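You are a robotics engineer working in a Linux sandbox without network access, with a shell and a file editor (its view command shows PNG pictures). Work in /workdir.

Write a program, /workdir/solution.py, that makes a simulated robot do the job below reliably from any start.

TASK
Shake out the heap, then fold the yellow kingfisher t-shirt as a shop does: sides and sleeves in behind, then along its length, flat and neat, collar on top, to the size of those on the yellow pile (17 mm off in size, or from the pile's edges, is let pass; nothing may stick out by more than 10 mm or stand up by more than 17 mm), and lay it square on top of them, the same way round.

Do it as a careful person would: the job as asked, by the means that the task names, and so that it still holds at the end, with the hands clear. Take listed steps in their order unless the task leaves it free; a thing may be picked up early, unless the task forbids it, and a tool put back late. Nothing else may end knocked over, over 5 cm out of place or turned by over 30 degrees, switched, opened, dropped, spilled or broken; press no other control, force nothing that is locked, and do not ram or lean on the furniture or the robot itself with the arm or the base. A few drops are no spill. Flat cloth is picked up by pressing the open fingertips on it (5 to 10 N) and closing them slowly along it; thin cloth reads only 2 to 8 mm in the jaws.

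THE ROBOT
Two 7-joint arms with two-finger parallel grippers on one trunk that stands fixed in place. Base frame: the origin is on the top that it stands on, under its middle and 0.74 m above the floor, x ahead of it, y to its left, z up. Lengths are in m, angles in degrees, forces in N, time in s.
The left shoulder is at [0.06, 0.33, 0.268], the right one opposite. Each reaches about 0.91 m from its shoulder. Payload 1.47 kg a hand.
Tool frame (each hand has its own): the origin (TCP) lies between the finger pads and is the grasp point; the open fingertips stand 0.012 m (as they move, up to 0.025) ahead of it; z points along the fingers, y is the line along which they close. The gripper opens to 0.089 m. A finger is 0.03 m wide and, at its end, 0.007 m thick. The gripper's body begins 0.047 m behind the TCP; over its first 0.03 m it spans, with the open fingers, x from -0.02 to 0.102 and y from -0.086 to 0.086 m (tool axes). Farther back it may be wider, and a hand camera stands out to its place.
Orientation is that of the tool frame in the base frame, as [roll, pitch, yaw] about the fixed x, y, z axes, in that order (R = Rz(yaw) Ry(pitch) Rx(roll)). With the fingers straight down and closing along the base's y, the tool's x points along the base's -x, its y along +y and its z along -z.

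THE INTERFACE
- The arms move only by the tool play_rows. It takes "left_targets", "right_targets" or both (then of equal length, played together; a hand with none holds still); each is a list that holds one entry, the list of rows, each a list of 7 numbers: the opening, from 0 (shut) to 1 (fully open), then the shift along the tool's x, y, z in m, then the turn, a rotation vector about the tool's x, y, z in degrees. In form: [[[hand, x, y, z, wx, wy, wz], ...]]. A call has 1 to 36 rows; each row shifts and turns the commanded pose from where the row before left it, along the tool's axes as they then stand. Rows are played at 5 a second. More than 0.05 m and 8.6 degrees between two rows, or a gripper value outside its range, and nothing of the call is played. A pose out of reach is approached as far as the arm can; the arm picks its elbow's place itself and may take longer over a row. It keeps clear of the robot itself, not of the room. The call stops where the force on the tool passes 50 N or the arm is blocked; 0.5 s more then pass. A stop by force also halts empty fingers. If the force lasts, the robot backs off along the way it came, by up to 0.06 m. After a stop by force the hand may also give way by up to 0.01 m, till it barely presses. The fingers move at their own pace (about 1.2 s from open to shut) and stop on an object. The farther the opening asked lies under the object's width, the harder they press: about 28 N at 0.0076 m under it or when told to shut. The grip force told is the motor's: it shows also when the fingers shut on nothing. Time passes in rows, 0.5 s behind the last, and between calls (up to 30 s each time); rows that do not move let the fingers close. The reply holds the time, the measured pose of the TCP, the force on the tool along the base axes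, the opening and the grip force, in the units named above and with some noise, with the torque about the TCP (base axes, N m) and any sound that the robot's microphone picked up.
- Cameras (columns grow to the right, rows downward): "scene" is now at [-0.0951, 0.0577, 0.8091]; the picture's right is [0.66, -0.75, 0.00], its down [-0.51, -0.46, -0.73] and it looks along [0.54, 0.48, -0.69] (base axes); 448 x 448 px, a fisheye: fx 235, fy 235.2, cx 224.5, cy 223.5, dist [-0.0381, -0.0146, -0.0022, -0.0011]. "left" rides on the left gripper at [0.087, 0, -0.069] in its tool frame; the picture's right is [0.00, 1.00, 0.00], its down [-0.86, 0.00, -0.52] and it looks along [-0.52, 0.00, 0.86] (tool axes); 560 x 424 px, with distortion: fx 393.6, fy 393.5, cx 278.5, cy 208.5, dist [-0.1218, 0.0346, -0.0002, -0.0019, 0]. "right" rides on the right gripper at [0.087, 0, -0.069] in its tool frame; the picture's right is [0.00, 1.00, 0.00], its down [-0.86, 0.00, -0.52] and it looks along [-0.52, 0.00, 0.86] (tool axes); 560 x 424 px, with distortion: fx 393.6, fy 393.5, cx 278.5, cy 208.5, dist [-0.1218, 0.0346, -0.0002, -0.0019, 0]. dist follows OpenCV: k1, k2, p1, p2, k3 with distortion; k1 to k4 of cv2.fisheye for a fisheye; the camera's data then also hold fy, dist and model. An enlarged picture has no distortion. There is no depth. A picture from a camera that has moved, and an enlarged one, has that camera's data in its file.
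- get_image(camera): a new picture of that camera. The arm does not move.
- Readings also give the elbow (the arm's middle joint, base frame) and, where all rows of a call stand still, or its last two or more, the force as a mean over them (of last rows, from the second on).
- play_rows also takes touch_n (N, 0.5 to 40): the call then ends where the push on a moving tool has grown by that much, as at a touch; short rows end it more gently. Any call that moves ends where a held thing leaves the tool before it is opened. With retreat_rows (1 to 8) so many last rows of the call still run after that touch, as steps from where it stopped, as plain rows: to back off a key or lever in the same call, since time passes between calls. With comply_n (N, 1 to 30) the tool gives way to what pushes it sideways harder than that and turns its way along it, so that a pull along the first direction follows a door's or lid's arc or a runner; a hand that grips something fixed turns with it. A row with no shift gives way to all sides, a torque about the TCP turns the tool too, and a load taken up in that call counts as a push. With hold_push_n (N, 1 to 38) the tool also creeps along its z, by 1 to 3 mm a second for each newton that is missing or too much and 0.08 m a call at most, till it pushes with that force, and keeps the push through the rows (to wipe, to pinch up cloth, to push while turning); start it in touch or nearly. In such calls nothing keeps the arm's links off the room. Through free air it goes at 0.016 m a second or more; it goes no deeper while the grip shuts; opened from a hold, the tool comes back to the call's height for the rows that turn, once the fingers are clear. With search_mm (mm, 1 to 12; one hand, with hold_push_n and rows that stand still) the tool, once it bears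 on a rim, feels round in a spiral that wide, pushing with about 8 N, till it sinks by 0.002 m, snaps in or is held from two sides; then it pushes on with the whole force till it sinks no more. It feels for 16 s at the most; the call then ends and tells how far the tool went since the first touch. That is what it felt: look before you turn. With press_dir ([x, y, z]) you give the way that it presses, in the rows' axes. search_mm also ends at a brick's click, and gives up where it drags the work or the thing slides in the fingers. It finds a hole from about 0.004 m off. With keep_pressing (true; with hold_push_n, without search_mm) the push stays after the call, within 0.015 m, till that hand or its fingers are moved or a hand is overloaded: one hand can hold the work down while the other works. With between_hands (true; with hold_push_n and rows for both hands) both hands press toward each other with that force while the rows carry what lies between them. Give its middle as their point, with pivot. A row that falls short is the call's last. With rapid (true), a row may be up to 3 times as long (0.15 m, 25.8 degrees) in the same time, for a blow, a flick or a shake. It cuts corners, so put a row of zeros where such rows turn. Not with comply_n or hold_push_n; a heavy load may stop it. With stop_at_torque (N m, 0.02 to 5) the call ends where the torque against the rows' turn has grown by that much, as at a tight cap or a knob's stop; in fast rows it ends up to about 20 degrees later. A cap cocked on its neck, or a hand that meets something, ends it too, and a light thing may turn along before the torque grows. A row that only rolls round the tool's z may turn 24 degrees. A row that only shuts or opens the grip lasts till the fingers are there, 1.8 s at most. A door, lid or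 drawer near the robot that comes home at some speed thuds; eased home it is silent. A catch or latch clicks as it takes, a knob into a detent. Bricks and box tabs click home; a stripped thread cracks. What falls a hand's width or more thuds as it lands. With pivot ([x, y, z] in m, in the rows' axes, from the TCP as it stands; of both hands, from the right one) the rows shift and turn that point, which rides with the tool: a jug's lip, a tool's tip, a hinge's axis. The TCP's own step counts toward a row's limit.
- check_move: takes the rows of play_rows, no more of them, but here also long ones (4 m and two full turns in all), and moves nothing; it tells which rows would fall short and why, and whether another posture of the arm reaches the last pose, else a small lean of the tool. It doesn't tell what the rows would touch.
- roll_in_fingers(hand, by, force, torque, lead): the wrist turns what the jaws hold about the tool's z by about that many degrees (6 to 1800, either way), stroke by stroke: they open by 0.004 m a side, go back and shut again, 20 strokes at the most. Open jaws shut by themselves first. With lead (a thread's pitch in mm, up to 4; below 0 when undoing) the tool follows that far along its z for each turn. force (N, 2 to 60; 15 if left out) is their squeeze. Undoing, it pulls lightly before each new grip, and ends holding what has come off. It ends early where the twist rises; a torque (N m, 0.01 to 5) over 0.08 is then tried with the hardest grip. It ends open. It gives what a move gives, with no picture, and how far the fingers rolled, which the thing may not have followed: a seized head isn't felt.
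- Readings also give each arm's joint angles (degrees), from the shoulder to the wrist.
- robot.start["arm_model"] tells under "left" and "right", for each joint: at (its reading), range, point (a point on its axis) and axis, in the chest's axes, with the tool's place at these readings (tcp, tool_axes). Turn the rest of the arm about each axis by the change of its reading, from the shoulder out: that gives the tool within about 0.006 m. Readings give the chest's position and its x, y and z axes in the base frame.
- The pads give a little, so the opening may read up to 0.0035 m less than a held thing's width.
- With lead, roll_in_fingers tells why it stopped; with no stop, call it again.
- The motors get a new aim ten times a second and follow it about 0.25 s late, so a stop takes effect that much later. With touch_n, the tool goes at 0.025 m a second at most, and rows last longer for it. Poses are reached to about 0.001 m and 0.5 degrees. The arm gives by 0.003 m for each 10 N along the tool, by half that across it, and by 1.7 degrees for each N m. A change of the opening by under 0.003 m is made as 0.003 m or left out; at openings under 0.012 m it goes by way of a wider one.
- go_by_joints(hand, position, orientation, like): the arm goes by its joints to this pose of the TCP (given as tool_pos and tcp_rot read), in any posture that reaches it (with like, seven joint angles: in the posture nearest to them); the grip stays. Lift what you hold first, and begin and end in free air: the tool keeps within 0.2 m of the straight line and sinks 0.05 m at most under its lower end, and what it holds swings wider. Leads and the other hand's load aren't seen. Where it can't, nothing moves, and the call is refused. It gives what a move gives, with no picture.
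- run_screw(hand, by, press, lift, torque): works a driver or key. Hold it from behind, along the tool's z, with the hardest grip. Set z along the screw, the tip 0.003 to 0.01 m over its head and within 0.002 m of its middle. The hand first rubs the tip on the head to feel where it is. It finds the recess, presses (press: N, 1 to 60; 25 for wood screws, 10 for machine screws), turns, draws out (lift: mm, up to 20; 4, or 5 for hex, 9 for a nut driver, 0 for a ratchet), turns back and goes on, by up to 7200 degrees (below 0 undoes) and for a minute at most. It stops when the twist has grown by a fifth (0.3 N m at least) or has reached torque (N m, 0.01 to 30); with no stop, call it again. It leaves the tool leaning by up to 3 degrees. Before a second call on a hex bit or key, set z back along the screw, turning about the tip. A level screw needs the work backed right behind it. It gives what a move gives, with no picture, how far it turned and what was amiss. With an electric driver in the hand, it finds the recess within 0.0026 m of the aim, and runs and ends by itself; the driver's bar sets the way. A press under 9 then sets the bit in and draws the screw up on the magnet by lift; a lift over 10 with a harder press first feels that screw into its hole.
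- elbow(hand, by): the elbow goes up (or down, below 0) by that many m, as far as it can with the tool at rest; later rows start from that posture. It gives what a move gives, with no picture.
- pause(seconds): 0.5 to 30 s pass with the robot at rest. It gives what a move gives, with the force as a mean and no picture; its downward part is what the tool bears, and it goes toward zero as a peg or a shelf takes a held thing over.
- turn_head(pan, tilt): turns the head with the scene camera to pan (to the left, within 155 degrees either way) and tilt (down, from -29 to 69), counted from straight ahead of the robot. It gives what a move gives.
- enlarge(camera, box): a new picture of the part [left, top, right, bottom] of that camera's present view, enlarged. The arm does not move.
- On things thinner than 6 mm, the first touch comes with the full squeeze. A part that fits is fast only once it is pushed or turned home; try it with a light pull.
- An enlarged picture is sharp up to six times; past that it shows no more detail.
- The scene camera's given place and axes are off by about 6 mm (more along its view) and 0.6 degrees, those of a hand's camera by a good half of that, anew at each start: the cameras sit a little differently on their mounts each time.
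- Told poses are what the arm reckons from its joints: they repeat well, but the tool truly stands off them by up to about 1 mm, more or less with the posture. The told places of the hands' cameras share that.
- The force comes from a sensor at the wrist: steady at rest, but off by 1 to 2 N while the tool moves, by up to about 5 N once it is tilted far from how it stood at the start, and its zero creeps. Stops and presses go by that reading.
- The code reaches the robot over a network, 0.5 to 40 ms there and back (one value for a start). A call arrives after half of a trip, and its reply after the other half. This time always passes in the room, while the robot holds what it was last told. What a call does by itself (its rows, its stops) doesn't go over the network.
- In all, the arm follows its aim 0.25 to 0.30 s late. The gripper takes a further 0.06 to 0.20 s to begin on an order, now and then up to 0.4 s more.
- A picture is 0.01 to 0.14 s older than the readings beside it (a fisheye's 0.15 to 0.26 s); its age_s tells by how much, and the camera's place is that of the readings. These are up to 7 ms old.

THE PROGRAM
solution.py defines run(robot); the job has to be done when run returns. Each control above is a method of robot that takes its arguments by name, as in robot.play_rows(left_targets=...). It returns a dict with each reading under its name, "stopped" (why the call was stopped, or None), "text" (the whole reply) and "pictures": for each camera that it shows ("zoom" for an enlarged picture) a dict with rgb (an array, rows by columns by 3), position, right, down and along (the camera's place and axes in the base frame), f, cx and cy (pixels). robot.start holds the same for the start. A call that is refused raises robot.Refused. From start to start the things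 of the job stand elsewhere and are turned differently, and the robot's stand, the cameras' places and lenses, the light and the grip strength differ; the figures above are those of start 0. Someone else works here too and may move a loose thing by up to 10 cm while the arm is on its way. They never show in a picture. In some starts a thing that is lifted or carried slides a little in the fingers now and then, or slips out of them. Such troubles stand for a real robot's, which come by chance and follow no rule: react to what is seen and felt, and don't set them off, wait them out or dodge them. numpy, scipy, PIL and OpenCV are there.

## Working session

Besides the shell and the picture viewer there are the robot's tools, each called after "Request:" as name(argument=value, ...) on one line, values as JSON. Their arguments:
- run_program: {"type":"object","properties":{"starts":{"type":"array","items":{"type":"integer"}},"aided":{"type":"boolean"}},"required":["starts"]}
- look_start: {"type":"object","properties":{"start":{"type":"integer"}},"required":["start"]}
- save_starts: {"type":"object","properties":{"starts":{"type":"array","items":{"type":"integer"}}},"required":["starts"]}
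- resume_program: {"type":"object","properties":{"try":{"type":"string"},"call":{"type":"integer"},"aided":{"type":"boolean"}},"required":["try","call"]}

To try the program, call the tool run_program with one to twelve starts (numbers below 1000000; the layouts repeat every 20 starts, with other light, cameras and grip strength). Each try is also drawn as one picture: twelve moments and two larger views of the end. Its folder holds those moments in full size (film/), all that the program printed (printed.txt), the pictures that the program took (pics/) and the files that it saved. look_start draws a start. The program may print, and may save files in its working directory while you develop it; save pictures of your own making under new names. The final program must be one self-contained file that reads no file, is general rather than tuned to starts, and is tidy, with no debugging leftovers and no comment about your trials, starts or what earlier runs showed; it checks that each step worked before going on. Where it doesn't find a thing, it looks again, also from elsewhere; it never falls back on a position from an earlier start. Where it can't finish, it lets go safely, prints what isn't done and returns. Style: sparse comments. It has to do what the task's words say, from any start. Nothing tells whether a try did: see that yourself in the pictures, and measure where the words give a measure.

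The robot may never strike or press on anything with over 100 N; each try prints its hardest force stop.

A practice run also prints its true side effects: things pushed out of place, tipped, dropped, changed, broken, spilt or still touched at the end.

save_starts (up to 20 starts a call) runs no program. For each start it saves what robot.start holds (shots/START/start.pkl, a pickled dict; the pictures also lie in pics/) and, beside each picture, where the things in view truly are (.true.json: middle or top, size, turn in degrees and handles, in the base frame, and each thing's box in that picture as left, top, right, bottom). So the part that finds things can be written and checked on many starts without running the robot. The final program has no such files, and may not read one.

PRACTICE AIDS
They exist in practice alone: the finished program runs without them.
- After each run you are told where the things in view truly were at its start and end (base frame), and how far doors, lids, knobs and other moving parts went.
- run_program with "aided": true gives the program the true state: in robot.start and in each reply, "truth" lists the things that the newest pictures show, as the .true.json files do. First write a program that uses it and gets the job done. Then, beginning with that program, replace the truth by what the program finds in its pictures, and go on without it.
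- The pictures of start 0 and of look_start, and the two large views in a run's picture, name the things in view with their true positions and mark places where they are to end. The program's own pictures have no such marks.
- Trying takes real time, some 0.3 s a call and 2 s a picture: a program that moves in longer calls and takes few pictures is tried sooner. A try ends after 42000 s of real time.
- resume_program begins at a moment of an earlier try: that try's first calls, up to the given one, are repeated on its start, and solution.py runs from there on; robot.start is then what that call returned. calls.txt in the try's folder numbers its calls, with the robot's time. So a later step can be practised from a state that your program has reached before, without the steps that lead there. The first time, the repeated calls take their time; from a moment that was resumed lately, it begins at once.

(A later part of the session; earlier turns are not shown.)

```bash
cd /workdir && ls dev tmp runs | head -150 && wc -l dev/*.py
```

```text
dev:
arm.py
base.py
cloth.py
dbg.py
e1.py
e10.py
e11.py
e12.py
e13.py
e14.py
e15.py
e16.py
e17.py
e18.py
e19.py
e2.py
e3.py
e4.py
e5.py
e6.py
e7.py
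e8.py
e9.py
edit.py
fake.py
go.sh
job.py
kin.py
last.sh
main.py
mk.sh
mock.py
mont.py
old
see.py
stage.py
tools.py

runs:
002_start1
003_start1
004_start0
004_start1
004_start2
004_start4
005_start0
006_start0
007_start0
008_start0
009_start0
010_start0
011_start0
012_start0
013_start0
014_start0
015_start0
016_start0
017_start0
018_start0
019_start0
020_start0
021_start0
022_start0
023_start0
023_start1
023_start10
023_start14
023_start18
023_start3
023_start5
023_start7
024_start0
024_start1
024_start3
025_start3
026_start3
027_start3

tmp:
args.py
dry.py
fix.pkl
job_024.py
job_027.py
lefts.jpg
m.jpg
scenes.jpg
t1.py
t10.py
t11.py
t12.py
t13.py
t14.py
t15.py
t2.py
t3.py
t4.py
t5.py
t6.py
t7.py
t8.py
t9.py
    68 dev/arm.py
   272 dev/base.py
   134 dev/cloth.py
    27 dev/dbg.py
    17 dev/e1.py
    10 dev/e10.py
    15 dev/e11.py
    11 dev/e12.py
    12 dev/e13.py
     7 dev/e14.py
    37 dev/e15.py
    27 dev/e16.py
    81 dev/e17.py
    90 dev/e18.py
    20 dev/e19.py
    47 dev/e2.py
    23 dev/e3.py
    14 dev/e4.py
    66 dev/e5.py
    38 dev/e6.py
    23 dev/e7.py
    27 dev/e8.py
    20 dev/e9.py
    11 dev/edit.py
    25 dev/fake.py
   397 dev/job.py
    22 dev/kin.py
    45 dev/main.py
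    28 dev/mock.py
    15 dev/mont.py
   245 dev/see.py
    24 dev/stage.py
    22 dev/tools.py
  1920 total
```

```bash
cd /workdir && cat dev/job.py
```

```text
def tip_pose(xy, z, yaw, lean=(0, 0), gap=0.0):
    """The pose that has the fingertips at this place."""
    return np.r_[np.r_[xy, z] - TIP * frame(yaw, *lean)[:, 2], yaw, lean, gap / FULL]


def view_pose(xy, yaw):
    """The pose that has the hand's camera straight above this place."""
    lean = -20 * unit(yaw)
    return np.r_[np.r_[xy, 0.47] - frame(yaw, *lean) @ EYE, yaw, lean, 1.0]


def abreast(stations, twist):
    """Poses for hands side by side. A station: x, y, z, heading from right to left, half the span, lean ahead."""
    stations = np.array(stations, float)
    steps = [np.linspace(a, b, 2 + int(abs(b[3] - a[3]) // 25))[1:] for a, b in zip(stations, stations[1:])]
    return {h: np.array([P((x, y) + SIDE[h] * half * unit(across), z, across + 90 + SIDE[h] * twist,
                           lean * unit(across - 90), 0) for x, y, z, across, half, lean in [stations[0], *(s for part in steps for s in part)]])
            for h in HANDS}


def shoulder_pose(h, tip, axis, hang):
    """A hand at a shoulder of the folded shirt, which lies along the axis (hang 0) or hangs (hang 1)."""
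    s = SIDE[h]
    slope = 76 - hang**0.7 * (76 if h == "left" else 96)
    r = rz(axis) @ about([0, 1, 0], 85 * hang) @ frame(90 * s - s * SHOULDER_SLOPE, *unit(-s * SHOULDER_SLOPE) * (90 - slope))
    lean = lean_of(r)
    return tip_pose(tip[:2], tip[2], nearest(yaw_of(r, lean), 180 + axis - s * (90 + SHOULDER_SLOPE * (1 - hang))), lean)


Pile = collections.namedtuple("Pile", "frame length width top")


class Folder(Bot):
    pile = cam = outline = shoulders = None
    shaken = False

    def look_down(self, xy, yaws=(90, 270, 180)):
        h = "left" if xy[1] > -0.05 else "right"
        poses = [view_pose(xy, yaw) for yaw in yaws]
        pose = max(poses, key=lambda p: min(self.plan({h: [p, p]}, (0,))[1], 0.03))
        self.park([OTHER[h]])
        self.stage({h: [pose, pose]}, (0,))
        return self.look(h)

    def tune_cameras(self):
        self.take(self.robot.turn_head(pan=0, tilt=62))
        self.park()
        self.head = self.look("scene")
        cams = [self.zoom([(x, y + d, 0) for x in (0.1, 0.55) for d in (-0.2, 0.2)]) for y in (0.15, -0.15)]
        for xy, yaw in (((0.38, -0.2), 90), ((0.42, -0.14), 270), ((0.33, 0.1), 270), ((0.36, 0.08), 90)):
            cams.append(self.look_down(xy, [yaw]))
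        self.fix = calibrate(cams)

    def find_pile(self):
        def piles(cam, z):
            return [hull(o) for o in blobs(cloth_mask(cam, z), 0.01) if on_board(cam, o, z)]

        places = ([self.pile.frame.origin] if self.pile else []) + LOOKOUTS
        for xy in places:
            top = self.look_down(xy)
            found = piles(top, 0.05)
            if found and np.linalg.norm(found[0].mean(0) - xy) > 0.03:
                top = self.look_down(found[0].mean(0))
                found = piles(top, 0.05)
            if found:
                z = height_of(top, self.look_down(found[0].mean(0) - (0, 0.12)), found[0], 0.05)
                self.pile = Pile(*folded_shirt(hull(top.on_plane(top.project(raised(found[0], 0.05)), z)[:, :2])), z)
                log("pile", self.pile.frame.origin.round(4), round(self.pile.frame.angle, 1), np.round(self.pile[1:], 4))
                return
        raise Upset("the yellow pile was not found")

    def loose_cloth(self, cam, z):
        """The camera's plan of yellow cloth other than the pile."""
        f, length, width, top = self.pile
        box = [(*f.at(u * length, v * width), h) for u in (-0.58, 0.58) for v in (-0.58, 0.58) for h in (0, top)]
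        return cloth_mask(cam, z) & ~filled(hull(cam.on_plane(cam.project(box), z)[:, :2]))

    def survey(self, z=0.005):
        """Finds the shirt's outline, taking its rim to lie at height z."""
        self.park()
        self.cam = self.look("scene")
        found = blobs(self.loose_cloth(self.cam, z))
        if found:
            self.cam = self.zoom(raised(found[0], z))
            found = blobs(self.loose_cloth(self.cam, z))
        for xy in LOOKOUTS[::-1]:
            if not found:
                self.cam = self.look_down(xy)
                found = blobs(self.loose_cloth(self.cam, z))
        if not found:
            raise Upset("the shirt was not found")
        self.outline = found[0]
        show(self, "survey")
        return self.outline

    def has_moved(self):
        cam = self.zoom(raised(np.vstack([self.outline - 0.06, self.outline + 0.06]), 0))
        near = filled(self.outline, 0.12) & ~filled(self.outline, 0.015)
        return bool(blobs(self.loose_cloth(cam, 0.005) & near, 0.0005))

    def pinch(self, spots, then, tilts=(3, 3), give=0.012):
        """Takes the cloth by its edge: the inner finger holds it down while the outer one comes along the table.

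        spots: hand -> the inner finger's place, the heading into the cloth and the opening. The postures are
        chosen to suit the poses in `then`; gives the half turns of the wrists that these need.
        """
        def pose(h, shut=0.0, up=0.0, deeper=0.0):
            at, inward, jaw = spots[h]
            n, gap, tilt = unit(inward), (jaw + deeper) * (1 - shut), np.interp(shut, (0, 0.75), tilts)
            z = up - 0.0014 + (gap / 2 + 0.007) * math.radians(tilt)
            return tip_pose(at + n * (deeper - gap / 2), z, yaw[h], n * tilt, gap)

        def start(h):
            x, y = pose(h)[:2]
            return P((x, y) if x > 0.22 else (0.22, np.clip(y, -0.12, 0.12)), 0.15, yaw[h], (0, 0), 0.4)

        yaw = {h: nearest(spots[h][1] + 90, then[h][0][3], 180) for h in spots}
        turns = self.stage({h: [start(h), pose(h, up=0.05), pose(h), *then[h]] for h in spots})
        yaw = {h: yaw[h] + turns[h] for h in spots}
        self.go({h: [pose(h, up=0.06), pose(h, up=0.035)] for h in spots})
        if self.has_moved():
            raise Moved("the shirt was moved")
        rest = {h: self.force(h)[2] for h in spots}
        todo = list(spots)
        for deeper in (0, 0.005, 0.011):
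            self.go({h: [pose(h, 0, up, deeper) for up in (0.03, 0.016, 0.008, 0)] for h in todo}); show(self, "pressed")
            ease = {h: np.clip((self.force(h)[2] - rest[h] - 7) / 2500, -0.004, give) for h in todo}
            for h in todo: dbg_look(self, h)
            self.play({h: [pose(h, t, ease[h], deeper) for t in np.r_[np.arange(7) / 8, 1, 1]] for h in todo}); show(self, "shut")
            todo = [h for h in todo if not self.holds(h)]
            if not todo:
                return turns
            log("MISS", todo)
            self.go({h: self.pose(h) + 0.03 * UP for h in todo})
        raise Upset("the fingers did not catch the cloth")

    def holds(self, h):
        return self.grip[h] < 0.05 and self.opening(h) > 0.001

    def carry(self, goals, turns, step=0.04, **opts):
        self.go({h: np.array(g) + YAW * turns[h] for h, g in goals.items()}, step, **opts)
        if not all(self.holds(h) for h in goals):
            raise Upset("the cloth slipped out of the fingers")

    def release(self, away):
        """Opens the fingers while they draw off the cloth's edge along these headings."""
        steps = ((0.005, 0.001, 0.12), (0.01, 0.002, 0.24), (0.015, 0.003, 0.34), (0.022, 0.004, 0.34),
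                 (0.03, 0.009, 0.34), (0.035, 0.04, 0.34), (0.035, 0.08, 0.34))
        self.play({h: [self.aim[h] + np.r_[unit(a) * d, z, 0, 0, 0, g] for d, z, g in steps] for h, a in away.items()})

    def rise(self):
        """Takes the low hands up and away from the trunk."""
        low = {h: self.pose(h) for h in HANDS if self.pos(h)[2] < 0.15}
        if low:
            self.go({h: [P(z=max(p[2], 0.1)), P((max(p[0], 0.26), p[1]), 0.18, lean=(0, 0))] for h, p in low.items()})

    def drop(self):
        self.go({h: P(grip=0.36) for h in HANDS}, wait=2)
        self.rise()

    def shake_out(self):
        above = self.look_down(self.outline.mean(0))
        self.park()
        ends = far_ends((blobs(filled(self.outline, 0.005) & cloth_mask(above, 0.008)) or [self.outline])[0])
        ends.sort(key=lambda end: -end[0] @ unit(75))
        spots = {h: (p + 0.02 * unit(a), a, 0.033) for h, (p, a) in zip(HANDS, ends)}
        left, right = (spots[h][0] for h in HANDS)
        half, y = max(np.linalg.norm(left - right) / 2, 0.1), -0.04

        def at(x, z, lean=0):
            return x, y, z, 90, half, lean

        lift = [(*(left + right) / 2, 0.12, nearest(heading(left - right), 75), half, 0), at(0.42, 0.5)]
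        down = ((0.26, 0.5, -20), (0.24, 0.31, -25), (0.36, 0.22, -10), (0.46, 0.1, 0), (0.47, 0.04, 0))
        turns = self.pinch(spots, abreast(lift + [(x, y, z, 90, 0.235, lean) for x, z, lean in ((0.42, 0.5, 0), *down)], 0))
        self.carry(abreast(lift, 0), turns, 0.048)
        slack = self.force("right")[1] - self.force("left")[1]
        while half < 0.26 and self.force("right")[1] - self.force("left")[1] < slack + 1.8:
            half += 0.015
            self.carry(abreast([at(0.42, 0.5)], 0), turns)
        show(self, "stretched")
        half -= 0.012
        self.carry(abreast([at(0.42, z) for z in (0.5, 0.38, 0.5, 0.5, 0.38, 0.5, 0.5)], 0), turns, 0.13, rapid=True)
        self.carry(abreast([at(*station) for station in down], 0), turns, 0.048)
        self.drop()

    def lay_by_hem(self, f, hem_half, across):
        """Hangs the shirt by its hem and lays it face down. If the other side faces the trunk, it is laid
        sideways instead, so that the hands can change corners; then the answer is False."""
        uv = f.of(self.outline)
        uv = uv[(uv[:, 0] < 0.06) & (np.abs(uv[:, 1]) < hem_half + 0.03)]
        across = nearest(f.angle + 90, across, 180)
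        spots = {}
        for h in HANDS:
            s = SIDE[h] * round(unit(across) @ f.V)
            v = edge_at(uv, s, 0.025) - s * 0.02
            spots[h] = (f.at(edge_at(uv[:, ::-1], -1, v) + 0.016, v), f.angle, JAW)
        left, right = (spots[h][0] for h in HANDS)
        span = np.linalg.norm(left - right) / 2
        half = min(span + 0.008, HEM_HALF - 0.018)
        lift = [(*(left + right) / 2, 0.08, across, span, 0), (0.45, MIDDLE_Y, 0.5, 90, half, 10)]
        down = [(x, MIDDLE_Y, z, 90, half, lean) for x, z, lean in ((0.56, 0.45, 20), (0.35, 0.24, 0), (0.135, 0.03, -35))]
        aside = [(x, y, z, a, half, lean) for x, y, z, a, lean in ASIDE]
        turns = self.pinch(spots, abreast(lift + down + lift[1:] + (aside if abs(across - 90) < 60 else []), 90))
        self.carry(abreast(lift, 90), turns)
        sheet = np.array([(0.46, MIDDLE_Y + y, z) for y in (-0.11, 0.11) for z in (0.08, 0.42)])
        share = print_share(self.zoom(sheet), sheet); log("print share", share)
        facing = share > 0.004
        self.carry(abreast(lift[1:] + (down if facing else aside), 90), turns); show(self, "hem laid")
        self.drop()
        return facing

    def lies_flat(self):
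        """Whether the shirt lies spread and face down before the trunk, its hem nearest."""
        hem = find_hem(self.outline)
        if not hem or abs(nearest(hem[0].angle, 0)) > 10:
            return False
        f, width, length = body_of(self.outline, 0.22)
        uv = f.of(self.outline)
        neck = [uv[s * uv[:, 1] > 0.02, 0].max() for s in (1, -1)]
        log("flat?", f.origin.round(4), round(f.angle, 1), round(width, 4), np.round(neck, 4))
        return (abs(width / (2 * HEM_HALF) - 1.02) < 0.05 and 1.35 < min(neck) / (2 * HEM_HALF) < 1.47
                and f.origin[0] < 0.14 and abs(f.origin[1] - MIDDLE_Y) < 0.04
                and print_share(self.cam, raised(self.outline, 0)) < 0.002)

    def spread(self):
        """Shakes the shirt out and lays it flat."""
        tries = 2
        across = 75
        for _ in range(12):
            self.survey()
            if self.lies_flat() and self.shaken:
                return
            hem = find_hem(self.outline)
            if hem and self.shaken and tries:
                tries -= 1
                across = 75 if self.lay_by_hem(*hem, across) else ASIDE[-1][3] + 180
            else:
                self.shake_out()
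                self.shaken, tries, across = True, 3, 75
        raise Upset("the shirt could not be spread out")

    def sleeves_out(self):
        """Draws out sleeves that lie tucked under, and pats them flat."""
        for least in (0.06, 0.048, 0):
            f, width, length = body_of(self.outline, 0.22)
            uv = f.of(self.outline)
            reach = {h: (SIDE[h] * uv[:, 1]).max() for h in HANDS}; log("sleeves", reach)
            if min(reach.values()) > width / 2 + least:
                break
            spots, paths = {}, {}
            for h in HANDS:
                s = SIDE[h]
                inward = f.angle + 180 + 28 * s
                at = f.at(edge_at(uv[:, ::-1], 1, 0.154 * s), 0.154 * s) + 0.017 * unit(inward)
                spots[h] = (at, inward, JAW)
                paths[h] = [P(at + u * f.U + s * v * f.V, z, inward + 90 * s, (0, 0), 0) for u, v, z in
                            ((-0.042, 0.002, 0.16), (-0.032, 0.007, 0.12), (-0.007, -0.058, 0.04), (0.003, 0.004, 0.035))]
            self.carry(paths, self.pinch(spots, paths), 0.03)
            self.go({h: P(grip=0.34) for h in HANDS}, wait=1)
            self.go({h: P(self.pos(h)[:2] + 0.02 * f.U, 0.15) for h in HANDS})
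            self.survey()
        spots = ((0.089, 0.16), (0.124, 0.165), (0.159, 0.17), (0.114, 0.205), (0.144, 0.205))
        self.pat({h: [f.at(length - u, SIDE[h] * v) for u, v in spots] for h in HANDS},
                 {h: f.angle + 25 * SIDE[h] for h in HANDS}, 0.002, 0.035)

    def pat(self, places, angle, z, clear, staged=False):
        """Presses the cloth down to height z at these places, the fingers side by side across the angle."""
        if not staged:
            self.stage({h: [tip_pose(ps[0], z + 0.12, angle[h] + 180)] + [tip_pose(p, z, angle[h] + 180) for p in ps]
                        for h, ps in places.items()})
        self.go({h: [tip_pose(p, t, nearest(angle[h], self.pose(h)[3], 180), gap=0.014)
                     for p in ps for t in (clear, clear - 0.001, z, z, clear)] for h, ps in places.items()}, 0.045)
        self.go({h: P(z=z + 0.15) for h in places}); show(self, "patted")

    def fold_side(self, s):
        """Folds the right (-1) and then the left (1) side over, with its sleeve."""
        f, width, length = body_of(self.survey(), 0.22)
        uv = f.of(self.outline)
        wanted = self.pile.width + 0.004
        if s < 0:
            hem_v, top_v = -wanted / 2 + 0.002, -wanted / 2 - 0.002
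        else:
            hem_v, top_v = edge_at(uv, -1, 0.03, 0.02) + wanted - 0.004, edge_at(uv, -1, 0.37, 0.03) + wanted + 0.004
        line = Frame(f.at(0.03, hem_v), heading(f.at(0.37, top_v) - f.at(0.03, hem_v)))
        log("side", s, f.origin.round(4), round(f.angle, 1), round(width, 4), round(length, 4), "line", line.at(0, 0).round(4), line.at(0.34, 0).round(4))
        v = edge_at(uv, s, 0.025) - s * 0.017
        hem = f.at(edge_at(uv[:, ::-1], -1, v) + 0.02, v)
        inward = f.angle - s * 60
        corner = self.outline[np.argmax(uv @ (0.25, s))]
        cuff = corner + 0.017 * unit(inward) + 0.013 * unit(inward - s * 90)
        near = "left" if s > 0 else "right"
        spots = {near: (cuff, inward, JAW), OTHER[near]: (hem, f.angle - s * 90, JAW)}
        log("   cuff", f.of(corner).round(4), "hem", f.of(hem).round(4))

        def arc(h, lean):
            at, inward, _ = spots[h]
            slack, end = (CUFF_SLACK, 0.012 if s < 0 else 0.02) if h == near else (HEM_SLACK, 0.012)
            r = s * line.of(at)[1] - slack
            skew = nearest(inward - line.angle + s * 90, 0)
            return [tip_pose(at - s * line.V * r * (1 - math.cos(math.pi * t)),
                             0.72 * r * math.sin(math.pi * t) + end * min(1, 2 * t) + 0.002,
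                             nearest(inward + 90, 180, 180) - 2 * skew * t, s * line.V * lean * t) for t in np.arange(1, 13) / 12]

        options = [{near: arc(near, a), OTHER[near]: arc(OTHER[near], b)} for a, b in ((25, 12), (25, 0), (12, 0), (0, 0))]
        paths = max(options, key=lambda paths: min(self.plan(paths)[1], 0.015))
        self.carry(paths, self.pinch(spots, paths), 0.048); show(self, "folded")
        self.release({h: 2 * line.angle - spots[h][1] + 180 for h in HANDS})
        self.go({OTHER[near]: P((0.25, -0.2 * s), 0.2, lean=(0, 0)), near: P(lean=(0, 0))})
        places = ((0.069, 0.022), (0.104, 0.022), (0.139, 0.022), (0.089, 0.067), (0.124, 0.067), (0.159, 0.067), (0.109, 0.112), (0.144, 0.112))
        self.pat({near: [line.at(length - 0.03 - u, -s * v) for u, v in places]}, {near: line.angle},
                 0.004 if s < 0 else 0.006, 0.045, staged=True)

    def fold_up(self):
        """Draws the shirt out by its shoulders, folds them back onto the hem and creases the fold."""
        f, width, length = body_of(self.survey(0.003), 0.4)
        uv = f.of(self.outline)
        log("strip", f.origin.round(4), round(f.angle, 1), round(width, 4), round(length, 4), [(u, round(edge_at(uv, 1, u), 4), round(edge_at(uv, -1, u), 4)) for u in (0.02, 0.1, 0.2, 0.3, 0.35, 0.4)])
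        if abs(width - self.pile.width - 0.008) > 0.015 or np.ptp(uv[:, 1]) > self.pile.width + 0.028:
            raise Upset("the sides are not folded to the pile's width")
        beyond = np.clip(2 * (self.pile.length + 0.008) + 0.009 - length, 0.016, 0.024)
        held = {}
        for h, s in SIDE.items():
            v = edge_at(uv, s, length - 0.06) - s * 0.023
            held[h] = np.array([edge_at(uv[:, ::-1], 1, v) - 0.022, v])
        log("held", held, beyond)

        def poses(g, stations):
            return {h: [tip_pose(g.at(length - u - back, v), z, g.angle + 180 + 90 * SIDE[h], lean * g.U) for back, z, lean in stations]
                    for h, (u, v) in held.items()}

        out = 0.23 - f.origin[0]
        g = Frame(f.at(out, 0), f.angle)
        draw = {h: [tip_pose(f.at(u + ahead, v), z, f.angle + 180 + 90 * SIDE[h], lean * f.U) for ahead, z, lean in
                    ((0.01, 0.02, -3), (out, 0.04, -10), (out - 0.03, 0.075, 0), (out - 0.1, 0.09, 5), (out - 0.25, 0.08, 10))]
                for h, (u, v) in held.items()}
        last = ((beyond - 0.05, 0.06, 15), (beyond - 0.012, 0.035, 20), (beyond, 0.02, 20))
        turns = self.pinch({h: (f.at(*held[h]), f.angle + 180, JAW + 0.003) for h in HANDS},
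                           {h: draw[h] + poses(g, last)[h] for h in HANDS})
        self.carry({h: d[:2] for h, d in draw.items()}, turns); show(self, "drawn")
        self.zoom([(x, y, 0) for x in (0.2, 0.7) for y in (-0.15, 0.15)])
        self.carry({h: d[2:] for h, d in draw.items()}, turns); show(self, "half")
        found = blobs(self.loose_cloth(self.zoom([(*g.at(u, v), 0) for u in (-0.06, 0.2) for v in (-0.14, 0.14)]), 0.005))
        uv = g.of(found[0])
        ends = [g.at(edge_at(uv[:, ::-1], -1, 0.06 * s, 0.02), edge_at(uv, s, uv[:, 0].min() + 0.035)) for s in (1, -1)]
        g = Frame(np.mean(ends, 0), (g.angle + heading(ends[0] - ends[1]) - 90) / 2)
        log("hem now", g.origin, g.angle, ends)
        self.carry(poses(g, last), turns); show(self, "collar folded")
        for h in HANDS: dbg_look(self, h)
        self.release(dict.fromkeys(HANDS, g.angle + 180))
        self.rise()
        self.survey(0.012); log("before crease", [np.round(x.origin if i == 0 else x, 4) for i, x in enumerate(body_of(self.outline, 0.17))])
        self.pat({"right": [g.at((length - beyond) / 2 - 0.02, v) for v in (0.016, -0.016, 0.048, -0.048, 0.078, -0.078)]},
                 {"right": g.angle}, 0.006, 0.045)
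        self.hem = g

    def stack(self):
        """Takes all layers beside the collar and lays the shirt on the pile."""
        self.find_pile()
        self.survey(0.01)
        self.look_down(self.outline.mean(0)); self.park()
        f, length, width = folded_shirt(hull(self.outline))
        log("package", f.origin.round(4), round(f.angle, 1), round(width, 4), round(length, 4), "hem", f.of(self.hem.origin))
        if abs(length - self.pile.length - 0.006) > 0.02:
            raise Upset("the shirt is not folded to the pile's length")
        line = f.of(self.hem.origin)[0] + 0.027
        hang, half = length / 2 - line, 0.066
        spots = {h: (f.at(line, s * half), f.angle - SHOULDER_SLOPE * s, 0.044) for h, s in SIDE.items()}
        pile, top = self.pile.frame, self.pile.top + 0.007

        def lay(h, g, z):
            poses = [shoulder_pose(h, (*g.at(length / 2, SIDE[h] * half), top + hang + 0.035), g.angle, 1)]
            for t in np.arange(13) / 12:
                back, up = np.abs(unit(90 - 90 * t)) ** 1.2
                tip = (*g.at(length / 2 - hang * back, SIDE[h] * half), z + 0.007 + (hang - 0.012) * up)
                poses.append(shoulder_pose(h, tip, g.angle, 1 - t))
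            return poses

        lift = {h: lay(h, f, 0)[-2::-2] for h in HANDS}
        down = {h: lay(h, pile, top) for h in HANDS}
        turns = self.pinch(spots, {h: lift[h] + down[h][::3] for h in HANDS}, (8, 14), 0.003)
        for h in HANDS: dbg_look(self, h)
        self.carry(lift, turns, 0.04); show(self, "lifted")
        self.zoom([(0.45, y, z) for y in (-0.2, 0.2) for z in (0, 0.35)])
        self.carry({h: down[h][:1] for h in HANDS}, turns, 0.03, wait=2)
        self.carry(down, turns, 0.03); show(self, "laid", True)
        for h in HANDS: dbg_look(self, h)
        self.release({h: pile.angle + 180 - SHOULDER_SLOPE * s for h, s in SIDE.items()}); show(self, "released")
        self.go({"left": P(pile.at(0, 0.1), 0.25, lean=(0, 0)), "right": P((0.4, 0.05), 0.25, lean=(0, 0))})
        end_views(self)

    def smooth(self):
        pile, top = self.pile.frame, self.pile.top + 0.007
        places = [(-0.075, v) for v in (0.066, 0.035, -0.035, -0.066)]
        self.pat({"left": [pile.at(*p) for p in places]}, {"left": pile.angle}, top + 0.008, top + 0.04)
```

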